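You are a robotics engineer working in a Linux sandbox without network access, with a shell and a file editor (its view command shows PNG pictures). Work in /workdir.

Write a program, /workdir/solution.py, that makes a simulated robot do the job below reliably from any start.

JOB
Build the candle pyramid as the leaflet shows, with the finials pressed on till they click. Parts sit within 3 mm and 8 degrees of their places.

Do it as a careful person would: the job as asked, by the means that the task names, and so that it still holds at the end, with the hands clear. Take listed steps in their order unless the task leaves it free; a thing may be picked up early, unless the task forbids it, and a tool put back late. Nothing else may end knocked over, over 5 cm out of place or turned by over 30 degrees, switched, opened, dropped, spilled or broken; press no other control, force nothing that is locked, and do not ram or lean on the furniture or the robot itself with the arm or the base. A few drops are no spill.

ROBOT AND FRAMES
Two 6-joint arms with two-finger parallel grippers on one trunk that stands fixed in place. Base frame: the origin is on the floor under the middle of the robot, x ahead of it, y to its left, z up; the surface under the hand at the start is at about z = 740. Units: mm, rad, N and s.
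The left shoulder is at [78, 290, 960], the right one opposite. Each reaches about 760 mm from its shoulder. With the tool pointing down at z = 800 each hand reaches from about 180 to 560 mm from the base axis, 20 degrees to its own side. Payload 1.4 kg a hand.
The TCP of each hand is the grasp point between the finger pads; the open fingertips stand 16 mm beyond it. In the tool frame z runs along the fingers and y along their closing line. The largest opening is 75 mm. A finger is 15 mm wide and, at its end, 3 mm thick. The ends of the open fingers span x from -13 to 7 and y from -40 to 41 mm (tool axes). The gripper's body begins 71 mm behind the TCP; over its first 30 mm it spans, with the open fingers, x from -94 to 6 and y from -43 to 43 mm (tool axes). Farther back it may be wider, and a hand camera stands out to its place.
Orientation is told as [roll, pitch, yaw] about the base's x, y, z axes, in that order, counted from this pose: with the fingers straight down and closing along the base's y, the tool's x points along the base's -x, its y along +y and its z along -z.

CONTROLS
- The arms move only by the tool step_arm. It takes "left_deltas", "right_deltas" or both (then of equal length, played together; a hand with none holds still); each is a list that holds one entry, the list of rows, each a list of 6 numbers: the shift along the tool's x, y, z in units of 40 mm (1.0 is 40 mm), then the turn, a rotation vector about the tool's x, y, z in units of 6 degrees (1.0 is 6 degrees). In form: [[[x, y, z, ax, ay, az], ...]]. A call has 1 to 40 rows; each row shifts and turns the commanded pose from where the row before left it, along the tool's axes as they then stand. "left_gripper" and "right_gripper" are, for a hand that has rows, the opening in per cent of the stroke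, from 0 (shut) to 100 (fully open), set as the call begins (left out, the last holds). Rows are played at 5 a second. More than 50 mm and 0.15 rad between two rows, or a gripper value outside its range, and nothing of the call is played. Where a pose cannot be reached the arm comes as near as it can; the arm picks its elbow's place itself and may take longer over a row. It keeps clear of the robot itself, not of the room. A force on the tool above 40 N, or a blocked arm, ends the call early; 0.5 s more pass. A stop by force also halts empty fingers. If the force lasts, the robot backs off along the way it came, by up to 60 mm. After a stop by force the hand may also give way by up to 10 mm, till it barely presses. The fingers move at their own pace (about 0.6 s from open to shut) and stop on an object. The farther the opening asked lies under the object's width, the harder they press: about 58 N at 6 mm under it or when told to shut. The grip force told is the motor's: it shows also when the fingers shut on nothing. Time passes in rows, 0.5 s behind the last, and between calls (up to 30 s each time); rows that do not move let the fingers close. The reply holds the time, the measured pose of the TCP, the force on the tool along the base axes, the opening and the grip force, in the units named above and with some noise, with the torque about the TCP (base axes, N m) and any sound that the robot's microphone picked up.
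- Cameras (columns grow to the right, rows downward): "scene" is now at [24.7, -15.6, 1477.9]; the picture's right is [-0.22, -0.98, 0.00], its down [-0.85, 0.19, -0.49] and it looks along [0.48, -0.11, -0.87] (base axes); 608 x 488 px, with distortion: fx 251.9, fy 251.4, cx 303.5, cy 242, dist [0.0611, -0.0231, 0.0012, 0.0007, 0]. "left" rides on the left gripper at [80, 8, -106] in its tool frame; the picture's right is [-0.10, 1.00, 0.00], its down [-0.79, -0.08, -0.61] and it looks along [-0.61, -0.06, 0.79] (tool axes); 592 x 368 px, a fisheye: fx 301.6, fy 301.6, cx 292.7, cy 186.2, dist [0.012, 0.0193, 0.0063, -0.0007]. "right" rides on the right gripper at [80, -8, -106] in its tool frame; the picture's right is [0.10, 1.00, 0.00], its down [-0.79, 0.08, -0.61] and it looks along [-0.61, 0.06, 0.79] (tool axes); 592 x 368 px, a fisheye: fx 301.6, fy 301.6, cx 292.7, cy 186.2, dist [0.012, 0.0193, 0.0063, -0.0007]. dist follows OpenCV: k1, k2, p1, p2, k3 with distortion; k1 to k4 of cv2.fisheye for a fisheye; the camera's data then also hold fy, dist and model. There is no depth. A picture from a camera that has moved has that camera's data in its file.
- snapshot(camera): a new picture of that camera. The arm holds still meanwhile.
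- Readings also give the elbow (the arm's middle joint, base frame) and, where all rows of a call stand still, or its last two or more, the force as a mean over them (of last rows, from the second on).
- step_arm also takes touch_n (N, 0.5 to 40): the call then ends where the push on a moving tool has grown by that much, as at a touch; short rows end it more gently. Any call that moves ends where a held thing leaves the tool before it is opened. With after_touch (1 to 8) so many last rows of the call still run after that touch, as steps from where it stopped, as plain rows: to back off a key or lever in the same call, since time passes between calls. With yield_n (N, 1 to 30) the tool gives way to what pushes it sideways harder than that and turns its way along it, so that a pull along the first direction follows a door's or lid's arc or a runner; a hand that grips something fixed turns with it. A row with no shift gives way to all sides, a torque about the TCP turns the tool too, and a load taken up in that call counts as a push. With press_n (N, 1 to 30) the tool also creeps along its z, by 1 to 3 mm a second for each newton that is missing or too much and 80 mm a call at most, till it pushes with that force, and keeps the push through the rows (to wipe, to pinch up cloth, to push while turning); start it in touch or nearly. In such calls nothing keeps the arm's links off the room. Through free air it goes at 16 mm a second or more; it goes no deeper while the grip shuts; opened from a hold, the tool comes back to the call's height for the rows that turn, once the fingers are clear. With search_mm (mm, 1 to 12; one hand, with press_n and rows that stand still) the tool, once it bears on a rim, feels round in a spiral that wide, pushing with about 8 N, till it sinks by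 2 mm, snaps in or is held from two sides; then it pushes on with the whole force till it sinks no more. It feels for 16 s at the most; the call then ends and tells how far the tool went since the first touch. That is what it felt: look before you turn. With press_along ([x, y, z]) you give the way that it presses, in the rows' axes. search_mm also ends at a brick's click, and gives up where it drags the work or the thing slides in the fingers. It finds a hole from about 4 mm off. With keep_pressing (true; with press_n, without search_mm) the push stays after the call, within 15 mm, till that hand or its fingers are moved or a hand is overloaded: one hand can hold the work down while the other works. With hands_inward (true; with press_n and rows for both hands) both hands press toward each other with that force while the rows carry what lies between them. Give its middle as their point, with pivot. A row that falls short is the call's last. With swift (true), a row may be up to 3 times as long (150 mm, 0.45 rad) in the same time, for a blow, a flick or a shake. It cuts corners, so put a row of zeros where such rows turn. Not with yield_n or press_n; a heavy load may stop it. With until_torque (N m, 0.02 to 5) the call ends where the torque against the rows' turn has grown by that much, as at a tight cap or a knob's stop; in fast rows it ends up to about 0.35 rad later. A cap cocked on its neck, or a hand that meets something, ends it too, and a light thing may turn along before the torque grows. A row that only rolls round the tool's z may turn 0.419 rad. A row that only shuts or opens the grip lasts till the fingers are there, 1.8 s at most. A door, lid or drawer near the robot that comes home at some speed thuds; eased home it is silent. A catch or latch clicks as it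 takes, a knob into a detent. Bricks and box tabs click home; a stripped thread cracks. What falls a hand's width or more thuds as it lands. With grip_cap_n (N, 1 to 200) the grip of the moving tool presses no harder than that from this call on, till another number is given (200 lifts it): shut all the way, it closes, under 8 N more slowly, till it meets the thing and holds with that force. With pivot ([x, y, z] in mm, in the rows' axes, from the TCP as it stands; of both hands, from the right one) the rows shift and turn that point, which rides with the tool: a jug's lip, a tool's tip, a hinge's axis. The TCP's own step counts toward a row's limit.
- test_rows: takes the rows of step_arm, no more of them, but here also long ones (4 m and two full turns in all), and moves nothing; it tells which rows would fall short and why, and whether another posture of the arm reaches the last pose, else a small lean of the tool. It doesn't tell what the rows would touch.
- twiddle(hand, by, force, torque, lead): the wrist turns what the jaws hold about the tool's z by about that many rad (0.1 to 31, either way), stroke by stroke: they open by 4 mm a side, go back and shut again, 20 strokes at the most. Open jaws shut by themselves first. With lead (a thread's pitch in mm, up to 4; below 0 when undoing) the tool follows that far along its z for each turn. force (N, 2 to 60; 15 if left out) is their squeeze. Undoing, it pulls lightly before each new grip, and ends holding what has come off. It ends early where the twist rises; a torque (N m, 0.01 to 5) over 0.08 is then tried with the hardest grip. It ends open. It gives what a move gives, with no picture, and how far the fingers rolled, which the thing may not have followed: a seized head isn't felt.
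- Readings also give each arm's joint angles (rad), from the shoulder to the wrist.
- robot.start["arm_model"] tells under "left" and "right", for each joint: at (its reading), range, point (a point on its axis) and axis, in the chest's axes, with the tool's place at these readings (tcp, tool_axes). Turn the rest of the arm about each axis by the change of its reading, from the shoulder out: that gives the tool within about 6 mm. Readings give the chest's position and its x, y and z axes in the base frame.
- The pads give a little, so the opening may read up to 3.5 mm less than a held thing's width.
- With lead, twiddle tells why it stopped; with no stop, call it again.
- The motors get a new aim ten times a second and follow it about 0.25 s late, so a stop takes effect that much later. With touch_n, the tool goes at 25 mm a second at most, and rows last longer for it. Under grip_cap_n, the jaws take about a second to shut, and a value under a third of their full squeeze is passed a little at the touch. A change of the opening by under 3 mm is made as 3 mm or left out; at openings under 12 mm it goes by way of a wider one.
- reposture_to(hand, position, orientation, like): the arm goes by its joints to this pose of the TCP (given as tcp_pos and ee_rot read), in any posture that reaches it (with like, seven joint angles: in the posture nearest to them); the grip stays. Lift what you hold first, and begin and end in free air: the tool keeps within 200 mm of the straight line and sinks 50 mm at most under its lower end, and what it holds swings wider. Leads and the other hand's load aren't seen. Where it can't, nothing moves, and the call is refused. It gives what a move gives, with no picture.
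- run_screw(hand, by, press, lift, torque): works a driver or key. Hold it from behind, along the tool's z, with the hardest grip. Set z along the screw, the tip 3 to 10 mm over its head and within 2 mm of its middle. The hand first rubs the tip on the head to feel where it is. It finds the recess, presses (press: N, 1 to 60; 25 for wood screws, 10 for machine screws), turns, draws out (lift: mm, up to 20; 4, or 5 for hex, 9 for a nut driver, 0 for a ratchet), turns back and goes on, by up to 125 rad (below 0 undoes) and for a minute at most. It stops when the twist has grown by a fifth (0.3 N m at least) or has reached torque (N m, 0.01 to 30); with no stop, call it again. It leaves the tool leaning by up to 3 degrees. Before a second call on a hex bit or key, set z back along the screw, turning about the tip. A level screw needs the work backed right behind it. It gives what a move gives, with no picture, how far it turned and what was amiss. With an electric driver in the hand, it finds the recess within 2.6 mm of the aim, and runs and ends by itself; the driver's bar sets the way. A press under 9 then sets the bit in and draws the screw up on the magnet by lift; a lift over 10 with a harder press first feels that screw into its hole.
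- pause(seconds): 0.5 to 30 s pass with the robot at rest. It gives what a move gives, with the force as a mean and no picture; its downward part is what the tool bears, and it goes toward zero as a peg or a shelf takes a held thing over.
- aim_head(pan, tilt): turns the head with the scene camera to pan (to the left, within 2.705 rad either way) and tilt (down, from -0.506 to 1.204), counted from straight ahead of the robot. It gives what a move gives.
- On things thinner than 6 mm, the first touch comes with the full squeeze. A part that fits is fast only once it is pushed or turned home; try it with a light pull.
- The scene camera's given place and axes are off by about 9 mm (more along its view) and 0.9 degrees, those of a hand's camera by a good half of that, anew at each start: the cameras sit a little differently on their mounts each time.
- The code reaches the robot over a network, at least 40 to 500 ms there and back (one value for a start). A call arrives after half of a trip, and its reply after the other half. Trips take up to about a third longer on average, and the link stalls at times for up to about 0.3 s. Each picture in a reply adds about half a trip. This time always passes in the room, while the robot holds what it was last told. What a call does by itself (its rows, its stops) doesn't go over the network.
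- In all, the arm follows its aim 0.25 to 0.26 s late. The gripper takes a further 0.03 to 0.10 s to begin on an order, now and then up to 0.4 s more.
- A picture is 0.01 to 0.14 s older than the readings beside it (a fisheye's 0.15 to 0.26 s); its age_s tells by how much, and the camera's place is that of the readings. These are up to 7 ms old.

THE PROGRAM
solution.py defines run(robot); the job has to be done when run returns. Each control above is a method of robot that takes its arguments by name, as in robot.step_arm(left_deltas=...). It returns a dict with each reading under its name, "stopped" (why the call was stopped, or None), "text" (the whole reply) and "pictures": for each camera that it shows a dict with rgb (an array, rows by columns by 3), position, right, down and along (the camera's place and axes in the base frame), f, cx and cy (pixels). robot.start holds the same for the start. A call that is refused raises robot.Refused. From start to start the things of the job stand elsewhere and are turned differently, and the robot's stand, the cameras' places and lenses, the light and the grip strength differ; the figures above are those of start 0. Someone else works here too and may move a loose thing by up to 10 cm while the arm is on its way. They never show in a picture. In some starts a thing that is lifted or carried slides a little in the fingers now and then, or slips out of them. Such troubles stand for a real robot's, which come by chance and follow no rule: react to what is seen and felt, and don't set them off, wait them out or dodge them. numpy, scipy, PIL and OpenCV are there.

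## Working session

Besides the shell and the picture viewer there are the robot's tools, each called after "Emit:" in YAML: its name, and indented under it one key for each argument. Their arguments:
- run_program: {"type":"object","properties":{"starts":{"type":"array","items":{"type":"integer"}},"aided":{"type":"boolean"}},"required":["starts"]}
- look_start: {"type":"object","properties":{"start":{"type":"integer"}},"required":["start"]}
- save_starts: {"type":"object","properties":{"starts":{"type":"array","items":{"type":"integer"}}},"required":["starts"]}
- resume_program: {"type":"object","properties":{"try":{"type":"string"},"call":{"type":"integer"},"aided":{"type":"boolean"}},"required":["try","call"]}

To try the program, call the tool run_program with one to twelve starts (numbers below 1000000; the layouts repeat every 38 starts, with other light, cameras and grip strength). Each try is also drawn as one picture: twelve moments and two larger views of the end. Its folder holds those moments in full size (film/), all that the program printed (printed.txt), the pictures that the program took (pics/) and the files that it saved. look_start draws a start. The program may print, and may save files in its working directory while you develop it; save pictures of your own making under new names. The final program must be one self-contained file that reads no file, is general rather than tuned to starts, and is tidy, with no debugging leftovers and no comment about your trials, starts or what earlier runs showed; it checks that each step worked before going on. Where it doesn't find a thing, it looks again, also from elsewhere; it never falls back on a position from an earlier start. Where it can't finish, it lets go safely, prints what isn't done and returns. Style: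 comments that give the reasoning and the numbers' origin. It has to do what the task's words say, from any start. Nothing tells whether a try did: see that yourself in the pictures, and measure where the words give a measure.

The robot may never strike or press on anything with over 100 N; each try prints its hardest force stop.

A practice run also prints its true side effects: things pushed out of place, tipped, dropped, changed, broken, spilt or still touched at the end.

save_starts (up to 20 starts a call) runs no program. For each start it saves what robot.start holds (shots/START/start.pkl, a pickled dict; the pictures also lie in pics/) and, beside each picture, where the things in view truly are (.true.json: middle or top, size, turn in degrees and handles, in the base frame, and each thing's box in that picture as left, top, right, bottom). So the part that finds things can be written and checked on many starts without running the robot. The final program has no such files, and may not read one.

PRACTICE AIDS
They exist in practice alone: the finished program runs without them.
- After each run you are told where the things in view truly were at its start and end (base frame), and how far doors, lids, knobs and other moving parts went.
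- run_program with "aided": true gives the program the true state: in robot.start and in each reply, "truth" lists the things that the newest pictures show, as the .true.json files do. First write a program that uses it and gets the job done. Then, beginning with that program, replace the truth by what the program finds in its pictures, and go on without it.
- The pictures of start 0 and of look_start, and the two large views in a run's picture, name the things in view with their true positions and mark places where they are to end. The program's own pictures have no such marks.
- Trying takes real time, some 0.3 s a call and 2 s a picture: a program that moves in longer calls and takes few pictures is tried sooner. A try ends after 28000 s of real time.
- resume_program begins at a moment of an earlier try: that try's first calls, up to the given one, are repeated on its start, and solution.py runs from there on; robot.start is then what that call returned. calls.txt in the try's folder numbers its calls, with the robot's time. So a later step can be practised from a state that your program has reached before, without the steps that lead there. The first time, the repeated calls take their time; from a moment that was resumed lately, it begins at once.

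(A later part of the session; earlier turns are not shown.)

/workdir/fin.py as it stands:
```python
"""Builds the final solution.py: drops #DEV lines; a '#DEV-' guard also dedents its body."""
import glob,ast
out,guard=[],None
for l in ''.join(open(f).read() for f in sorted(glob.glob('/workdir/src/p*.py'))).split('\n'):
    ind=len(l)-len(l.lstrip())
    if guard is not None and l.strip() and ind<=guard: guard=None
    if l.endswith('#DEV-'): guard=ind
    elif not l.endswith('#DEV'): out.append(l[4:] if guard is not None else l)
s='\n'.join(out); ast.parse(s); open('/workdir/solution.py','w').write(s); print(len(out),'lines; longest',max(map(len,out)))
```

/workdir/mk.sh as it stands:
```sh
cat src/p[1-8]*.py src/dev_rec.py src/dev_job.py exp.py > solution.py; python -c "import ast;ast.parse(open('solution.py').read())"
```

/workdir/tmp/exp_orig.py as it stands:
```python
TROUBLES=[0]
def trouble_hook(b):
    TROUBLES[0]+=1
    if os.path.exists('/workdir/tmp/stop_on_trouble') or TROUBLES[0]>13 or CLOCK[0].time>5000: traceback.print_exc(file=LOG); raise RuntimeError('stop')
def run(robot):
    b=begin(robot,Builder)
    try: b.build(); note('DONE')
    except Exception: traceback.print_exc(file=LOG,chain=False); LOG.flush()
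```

Emit:
resume_program:
  try: "058_start2064"
  call: 261

```text
start 2064: the program ran to its end; ended at 1038 s after 180 calls; force stops 0; side effects: none; picture: runs/060_start2064/film.png
truly, at the start (base frame, mm): pyramid base middle [621.0, 14.0, 755.0], turned -92.0 degrees; maple turntable middle [441.0, -250.0, 753.0], turned -77.0 degrees; cherry crown middle [644.0, -181.0, 752.0], turned -94.0 degrees; fan shaft middle [386.0, -153.0, 825.0], turned -94.0 degrees; vane wheel middle [648.0, 227.0, 763.0], turned -87.0 degrees; maple pillar middle [470.0, 282.0, 822.0], turned -88.0 degrees; turned tree middle [398.0, 339.0, 767.0], turned -51.0 degrees; red candle middle [416.0, 280.0, 780.0], turned -88.0 degrees; maple pillar middle [472.0, 234.0, 822.0], turned -88.0 degrees; turned tree middle [461.0, -9.0, 767.0], turned 143.0 degrees; red candle middle [418.0, 232.0, 780.0], turned -88.0 degrees; maple pillar middle [474.0, 186.0, 822.0], turned -88.0 degrees; turned tree middle [354.0, -132.0, 767.0], turned 82.0 degrees; red candle middle [420.0, 184.0, 780.0], turned -88.0 degrees; maple pillar middle [476.0, 138.0, 822.0], turned -88.0 degrees; turned tree middle [464.0, -154.0, 767.0], turned 148.0 degrees
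truly, at the end (base frame, mm): pyramid base middle [590.0, 6.0, 755.0], turned -58.0 degrees; maple turntable middle [591.0, 6.0, 776.0], turned -60.0 degrees; cherry crown middle [644.0, -181.0, 752.0], turned -94.0 degrees; fan shaft middle [386.0, -153.0, 825.0], turned -94.0 degrees; vane wheel middle [648.0, 227.0, 763.0], turned -87.0 degrees; maple pillar middle [470.0, 282.0, 822.0], turned -88.0 degrees; turned tree middle [559.0, 18.0, 781.0], turned 50.0 degrees; red candle middle [416.0, 280.0, 780.0], turned -88.0 degrees; maple pillar middle [472.0, 234.0, 822.0], turned -88.0 degrees; turned tree middle [616.0, 21.0, 791.0], turned 178.0 degrees; red candle middle [418.0, 232.0, 780.0], turned -88.0 degrees; maple pillar middle [474.0, 186.0, 822.0], turned -88.0 degrees; turned tree middle [606.0, -20.0, 791.0], turned 85.0 degrees; red candle middle [420.0, 184.0, 780.0], turned -88.0 degrees; maple pillar middle [476.0, 138.0, 822.0], turned -88.0 degrees; turned tree middle [576.0, 32.0, 791.0], turned -161.0 degrees
A turntable has been seen in its place.
Trouble: a part of the pyramid does not show.
A tree has been seen in its place.
```

```bash
cd /workdir && cut -c1-170 runs/060_start2064/log.txt | head -90; ls runs/060_start2064 | head -50
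```

```text
   1   pin left [-0.38  1.06  1.46 -1.78 -0.19  0.42] None
   2   pin right [-1.15  1.39 -1.8   0.63 -1.85  0.06] None
  31   find turntable 0.29/0.42@[636, -400, 753] 0.27/0.42@[652, -396, 753]
  31   find turntable 0.49/0.47@[586, 22, 782] 0.27/0.30@[604, -496, 780]
  31   fallen
  31   find tree 0.49/0.00@[563, 43, 791] 0.44/0.00@[605, 45, 794] 0.39/0.00@[606, 5, 802] 0.09/0.00@[571, -6, 800]
  31   find tree 0.80/0.00@[563, 45, 790] 0.80/0.00@[563, 45, 790] 0.80/0.00@[563, 45, 790] 0.80/0.00@[563, 45, 790] 0.78/0.00@[605, 47, 793]
  31   find tree 0.60/0.65@[357, -130, 767]
  31 FETCH turntable for [590.71  13.61 763.23] cost 39.28
  31   pick [585.73  21.62 781.98] tilt 12 right 13.64 [ 0.47  0.53 -0.71]
  34     settle 2 [0.71 0.26 0.78] [0.38 0.74 0.54]
  36   look 1 tu50 arm [ 2.3 -3.3  4.9]
  42     settle 6 [-0.6  -0.61 -1.86] [ 0.14 -0.45  0.01]
  44   look 2 ba54 tu31 arm [-1.8  0.3 -2.9]
  46     settle 2 [ 1.   -0.1  -0.58] [-0.25  0.07 -0.08]
  46    at grasp [-1.    0.1   0.58]
  47    opening 16.60 18 [18.69  0.12 21.86]
  49   look 3 ba63 tu46 arm [ 1.  -0.4  1.3]
  49   deliver SEAT [591.04  13.72 776.61] 2.42 [ 0.5   0.51 -0.7 ]
  51   pin right [-0.64  0.33  0.03 -0.03 -0.74 -0.13] None
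  55     settle 3 [ 1.19  1.11 -2.05] [-0.03  0.06 -0.03]
  59     settle 3 [0.91 0.63 1.75] [-0.46  0.21 -0.32]
  59    observer [-264.55   70.89   58.22] 0.61 423 18
  61     settle 1 [0.03 0.63 1.44] [-0.08 -0.14 -0.37]
  64   look 4 va40 ba61 tu45 | cr73 va70 ba65 tu46 arm [ 1.2 -5.4  5.5]
  67     settle 3 [ 0.57 -0.08 -1.71] [-0.02  0.28 -0.15]
  71     settle 3 [ 0.05 -0.45 -0.72] [ 0.48 -0.65 -0.14]
  73   look 5 va39 ba59 tu45 | cr75 va68 ba64 tu51 arm [-0.5  0.9 -2. ]
  73    miss [-2.16  0.28] h 7.23 [-0.29 -0.15 -0.  ]
  80     settle 7 [-0.39  0.01 -0.39] [-0.55 -0.54 -0.25]
  82   look 6 va39 ba61 tu45 | cr74 va68 ba62 tu54 arm [ 0.4  0.2 -0.1]
  82    miss [ 0.34 -0.05] h 5.38 [-0.21 -0.71 -0.  ]
  83    dipped [ 0.55 -0.02  0.89]
  84    dipped [-0.23 -0.42 -2.34]
  86   look 7 va41 ba57 tu64 | cr72 va68 ba64 tu52 arm [ 0.3  0.1 -0.5]
  86    seen [-0.43 -0.38 -3.95]
  91   look 8 va71 ba65 tu54 | cr72 va69 ba65 tu49 arm [-0.6  0.1  1. ]
  91 RESULT [-0.07 -0.24  0.52] 0.45
  91   fallen tr69 tr66 tr22
  91 TROUBLE a part of the pyramid does not show
  93   pin right [ 0.79 -0.33 -0.06  0.05  1.38  1.17] None
 110   pin left [-0.21  0.05 -0.07 -0.09 -0.18 -0.09] None
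 126   spin 89.88 [5 4 4 3]
 126   fallen tr33 tr82 tr81
 126   find tree 0.37/0.00@[568, 23, 792] 0.10/0.00@[607, -11, 792]
 126   find tree 0.69/0.00@[616, 30, 792] 0.66/0.00@[615, 30, 792]
 126   find tree 0.60/0.20@[564, 19, 771]
 126   find tree 0.47/0.10@[557, 31, 770]
 126   find tree 0.73/0.69@[572, 39, 798] 0.15/0.51@[348, -142, 778]
 126   find tree 0.29/0.13@[523, 136, 888] 0.13/0.10@[524, -120, 888]
 126 FETCH tree for [606.72 -11.33 764.38] cost 6.83
 126   pick [ 357.06 -129.66  767.15] tilt 0 right 3.41 [ 0.82 -0.   -0.57]
 129     settle 2 [ 0.41 -0.86  0.22] [1.11 0.46 0.34]
 131   look 9 lo91 ba60 tr79 arm [ 0.7  0.4 -2.3]
 133     settle 2 [-0.35 -0.64  0.62] [-0.01 -0.52 -0.12]
 135   look 10 lo73 ba70 tr71 arm [-0.3 -1.8  0.4]
 139     settle 4 [0.74 0.84 0.8 ] [0.24 0.32 0.06]
 139    at grasp [-0.74 -0.84 -0.8 ]
 140    opening 16.30 18 [27.15  0.23 28.81]
 142   look 11 lo91 ba59 tr65 arm [-0.1 -0.   0.1]
 142   deliver SEAT [606.16 -11.69 791.47] 3.28 [ 0.84  0.03 -0.54]
 145     settle 1 [ 0.96 -0.14  0.41] [-0.02 -0.39 -0.19]
 149     settle 3 [-0.3  -0.43  0.2 ] [-0.02  0.25  0.27]
 149    observer [-70.89 264.55  58.22] 0.62 339 16
 150     settle 0 [ 0.68  1.31 -0.42] [ 0.16 -0.36 -0.27]
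 153   look 12 cr69 va72 ba62 tu63 tr68 | ba61 tu61 tr42 arm [-0.7 -0.8 -3.5]
 157     settle 4 [-0.23 -0.24  1.07] [ 0.14  0.38 -0.1 ]
 163     settle 5 [0.36 0.12 0.27] [ 0.22 -0.12  0.2 ]
 165   look 13 cr59 ba57 tu56 tr63 | ba60 tu61 tr53 arm [ 0.1  1.2 -1. ]
 165    miss [-0.73 -0.13] h 5.72 [0.46 0.17 0.  ]
 168     settle 3 [-0.5  -0.44 -1.39] [ 0.3  -0.26  0.46]
 170   look 14 cr62 ba56 tu52 tr64 | ba61 tu60 tr54 arm [-0.1 -0.3  0. ]
 170    miss [ 0.16 -0.41] h 6.50 [0.17 0.19 0.  ]
 171    dipped [-0.97 -1.08 -4.16]
 173   look 15 cr56 ba63 tu52 tr64 | ba60 tu58 tr49 arm [ 0.1  0.4 -0.4]
 173    seen [-1.47 -0.3  -4.04]
 178   look 16 cr69 va68 ba65 tu60 tr79 | ba60 tu58 tr51 arm [ 0.3  2.3 -0.2]
 178 RESULT [-0.21 -0.15  0.35] 0.59
 178   fallen tr70 tr68 tr79
 180 CHECKPOINT tree t=1038 cpu=58 mem=281
 180 DONE
calls.txt
film
film.png
log.txt
look001.jpg
look002.jpg
look003.jpg
look004.jpg
look005.jpg
look006.jpg
look007.jpg
look008.jpg
look009.jpg
look010.jpg
look011.jpg
look012.jpg
look013.jpg
look014.jpg
look015.jpg
look016.jpg
pics
printed.txt
rec.pkl
solution.py
state180.pkl
```

View /workdir/runs/060_start2064/film.png

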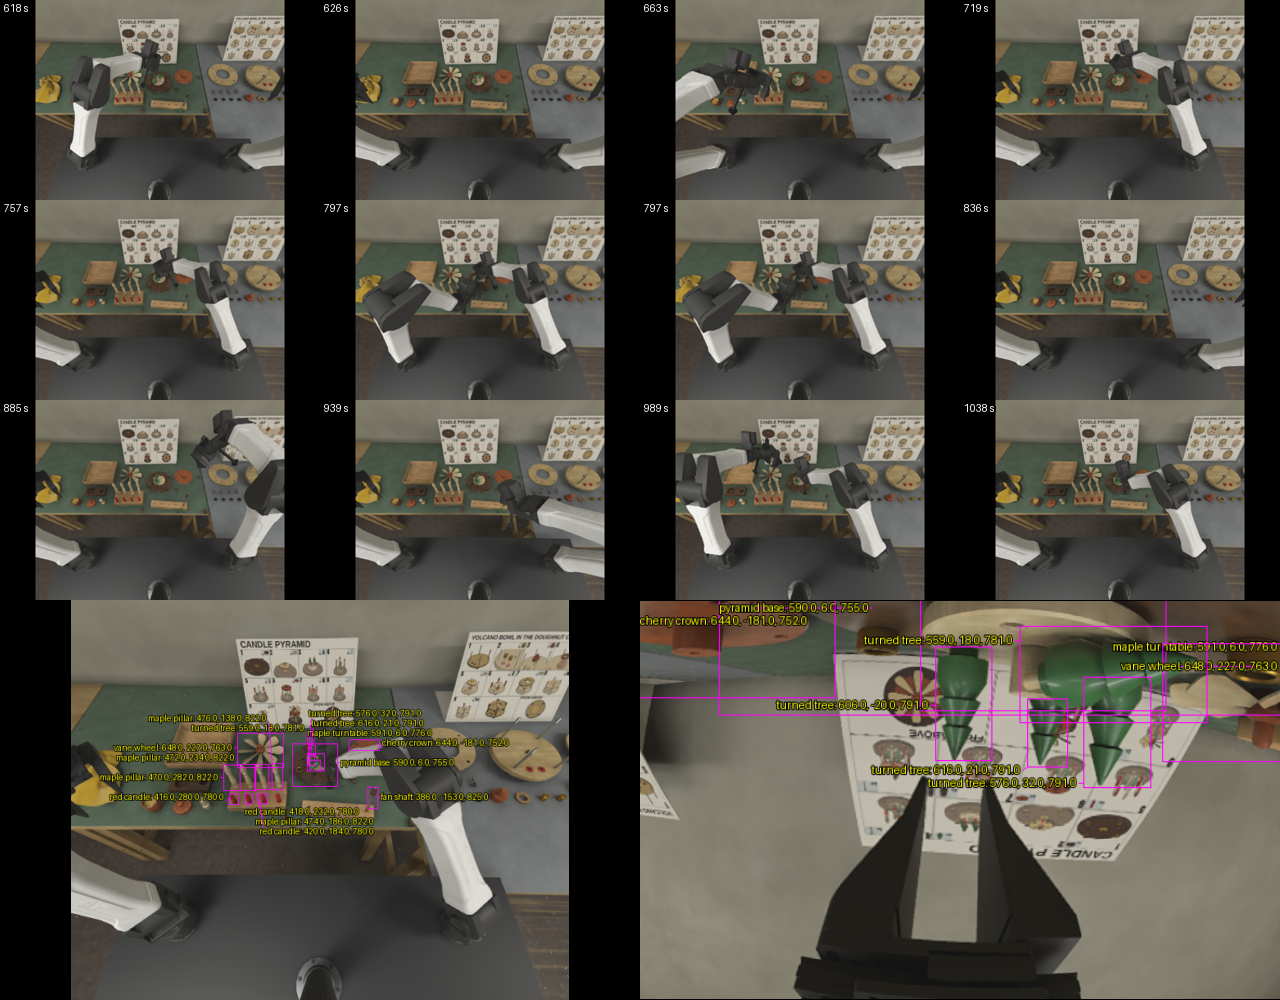

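```bash
cd /workdir && cat mall.sh; cp solution.py tmp/probe_solution.py; cp exp.py tmp/exp_probe.py
```

```text
# mall.sh N...
cd /workdir; printf '%s\n' "$@" | xargs -P2 -I{} sh -c 'python mock2.py {} >/dev/null 2>&1'
for n in "$@"; do echo -n "== $n: "; grep "base move" tmp/m$n/log.txt | tail -1 | awk '{$1="";print}' | tr -d '\n'; grep -E "^ *[0-9]+ .*(FETCH|TROUBLE|DONE|CLEAR|station)|^[A-Za-z]*Error" tmp/m$n/log.txt | sed -E 's/^ *[0-9]+ +//; s/FETCH (..)[a-z ]*for \[[^]]*\] cost ([0-9inf]*).*/\1\2/; s/deliver station.*/S/; s/ +/ /g' | tr '\n' ' '; grep CHECKP tmp/m$n/log.txt | tail -1 | grep -o "cpu=.*"; done
```

Emit:
resume_program:
  try: "058_start2053"
  call: 502

```text
start 2053: the program ran to its end; ended at 1170 s after 66 calls; force stops 0; side effects: none; picture: runs/061_start2053/film.png
truly, at the start (base frame, mm): pyramid base middle [552.0, -26.0, 755.0], turned -90.0 degrees; maple turntable middle [474.0, -269.0, 753.0], turned 90.0 degrees; cherry crown middle [618.0, -219.0, 752.0], turned 85.0 degrees; fan shaft middle [377.0, -217.0, 825.0], turned -85.0 degrees; vane wheel middle [602.0, 182.0, 763.0], turned -94.0 degrees; maple pillar middle [394.0, 243.0, 822.0], turned -91.0 degrees; turned tree middle [683.0, -15.0, 767.0], turned 53.0 degrees; red candle middle [340.0, 245.0, 780.0], turned -91.0 degrees; maple pillar middle [393.0, 195.0, 822.0], turned -91.0 degrees; turned tree middle [350.0, -307.0, 767.0], turned -83.0 degrees; red candle middle [339.0, 197.0, 780.0], turned -91.0 degrees; maple pillar middle [392.0, 147.0, 822.0], turned -91.0 degrees; turned tree middle [318.0, -177.0, 767.0], turned 82.0 degrees; red candle middle [338.0, 149.0, 780.0], turned -91.0 degrees; maple pillar middle [391.0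, 99.0, 822.0], turned -91.0 degrees; turned tree middle [584.0, -345.0, 767.0], turned -38.0 degrees
truly, at the end (base frame, mm): pyramid base middle [557.0, -35.0, 755.0], turned -54.0 degrees; maple turntable middle [557.0, -34.0, 776.0], turned 123.0 degrees; cherry crown middle [618.0, -219.0, 752.0], turned 85.0 degrees; fan shaft middle [377.0, -217.0, 825.0], turned -85.0 degrees; vane wheel middle [602.0, 182.0, 763.0], turned -94.0 degrees; maple pillar middle [499.0, -26.0, 818.0], turned -120.0 degrees; turned tree middle [531.0, -51.0, 791.0], turned 34.0 degrees; red candle middle [340.0, 245.0, 780.0], turned -91.0 degrees; maple pillar middle [566.0, 23.0, 818.0], turned -104.0 degrees; turned tree middle [573.0, -59.0, 791.0], turned -71.0 degrees; red candle middle [339.0, 197.0, 780.0], turned -91.0 degrees; maple pillar middle [548.0, -92.0, 818.0], turned -121.0 degrees; turned tree middle [540.0, -9.0, 791.0], turned 69.0 degrees; red candle middle [338.0, 149.0, 780.0], turned -91.0 degrees; maple pillar middle [614.0, -44.0, 819.0], turned -117.0 degrees; turned tree middle [581.0, -18.0, 791.0], turned -7.0 degrees
```

```bash
cd /workdir && cut -c1-170 runs/061_start2053/log.txt | head -60; cp tmp/exp_orig.py exp.py; bash mk.sh; time bash mall.sh 3 31; python fin.py; cp solution.py tmp/final_v4.py
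```

```text
   1   pin left [-1.62  0.46 -0.28  0.34 -0.06  0.11] None
   2   pin right [-0.51  1.08 -0.83  1.74  0.95 -0.29] None
  42   find turntable 0.22/0.48@[540, -476, 753] 0.23/0.40@[676, -492, 753]
  42   find turntable 0.41/0.39@[552, -33, 777] 0.24/0.39@[660, -484, 780]
  42   spin -179.66 [1 0 0 0]
  42   fallen tr81 tr83 tr75 tr78 pi85 pi87 pi83 pi80
  42 SPIN 7.26
  42   base move turntable [0. 0. 0.] 7.26 0.00 13.78
  44     settle 1 [-0.14  0.42  0.19] [ 0.06 -0.62 -0.23]
  46   look 1 ba70 tu59 arm [ 1.2  0.6 -1.4]
  47     settle 1 [ 0.19 -1.11  0.06] [-0.02 -0.43 -0.8 ]
  49   look 2 ba57 tu49 arm [-0.2 -0.  -0.2]
  49     settle 0 [ 0.47 -0.25  0.71] [-0.06 -0.24 -0.22]
  49    at grasp [-0.47  0.25 -0.71]
  50    opening 11.20 13.00 [26.92 -5.1  57.06]
  59     settle 8 [-0.54  0.05 -0.24] [-0.11  0.1  -0.46]
  63   look 3 ba73 tu54 arm [0.3 0.3 0.3]
  63   base now [551.88 -33.62 763.62] 177.30
  63 SPIN 2.70
  65   pin left [-0.07 -0.14  0.16  0.08  0.04 -0.01] None
  66 DONE
== 3:  base move long rack [25. 0. 0.] 0.00 13.55 4.42tu1 tr1 tr2 tr2 tr22 pi1 pi1 pi1 pi1 ca3 ca2 ca2 ca2 cr1 fi8 fi20 S fi4 fi21 S fi5 fi26 S fi4 fa1 va1 DONE cpu=129 mem=326
== 31:  base move base [0. 0. 0.] -42.00 3.98 4.42tu2 tr3 tr2 tr2 tr2 pi2 pi1 pi2 pi2 ca11 ca5 ca2 ca2 cr2 fi4 fi5 fi7 fi12 fa2 va5 DONE cpu=152 mem=323
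2832 lines; longest 120
real	2m33.437s
user	4m38.359s
sys	0m2.524s
```

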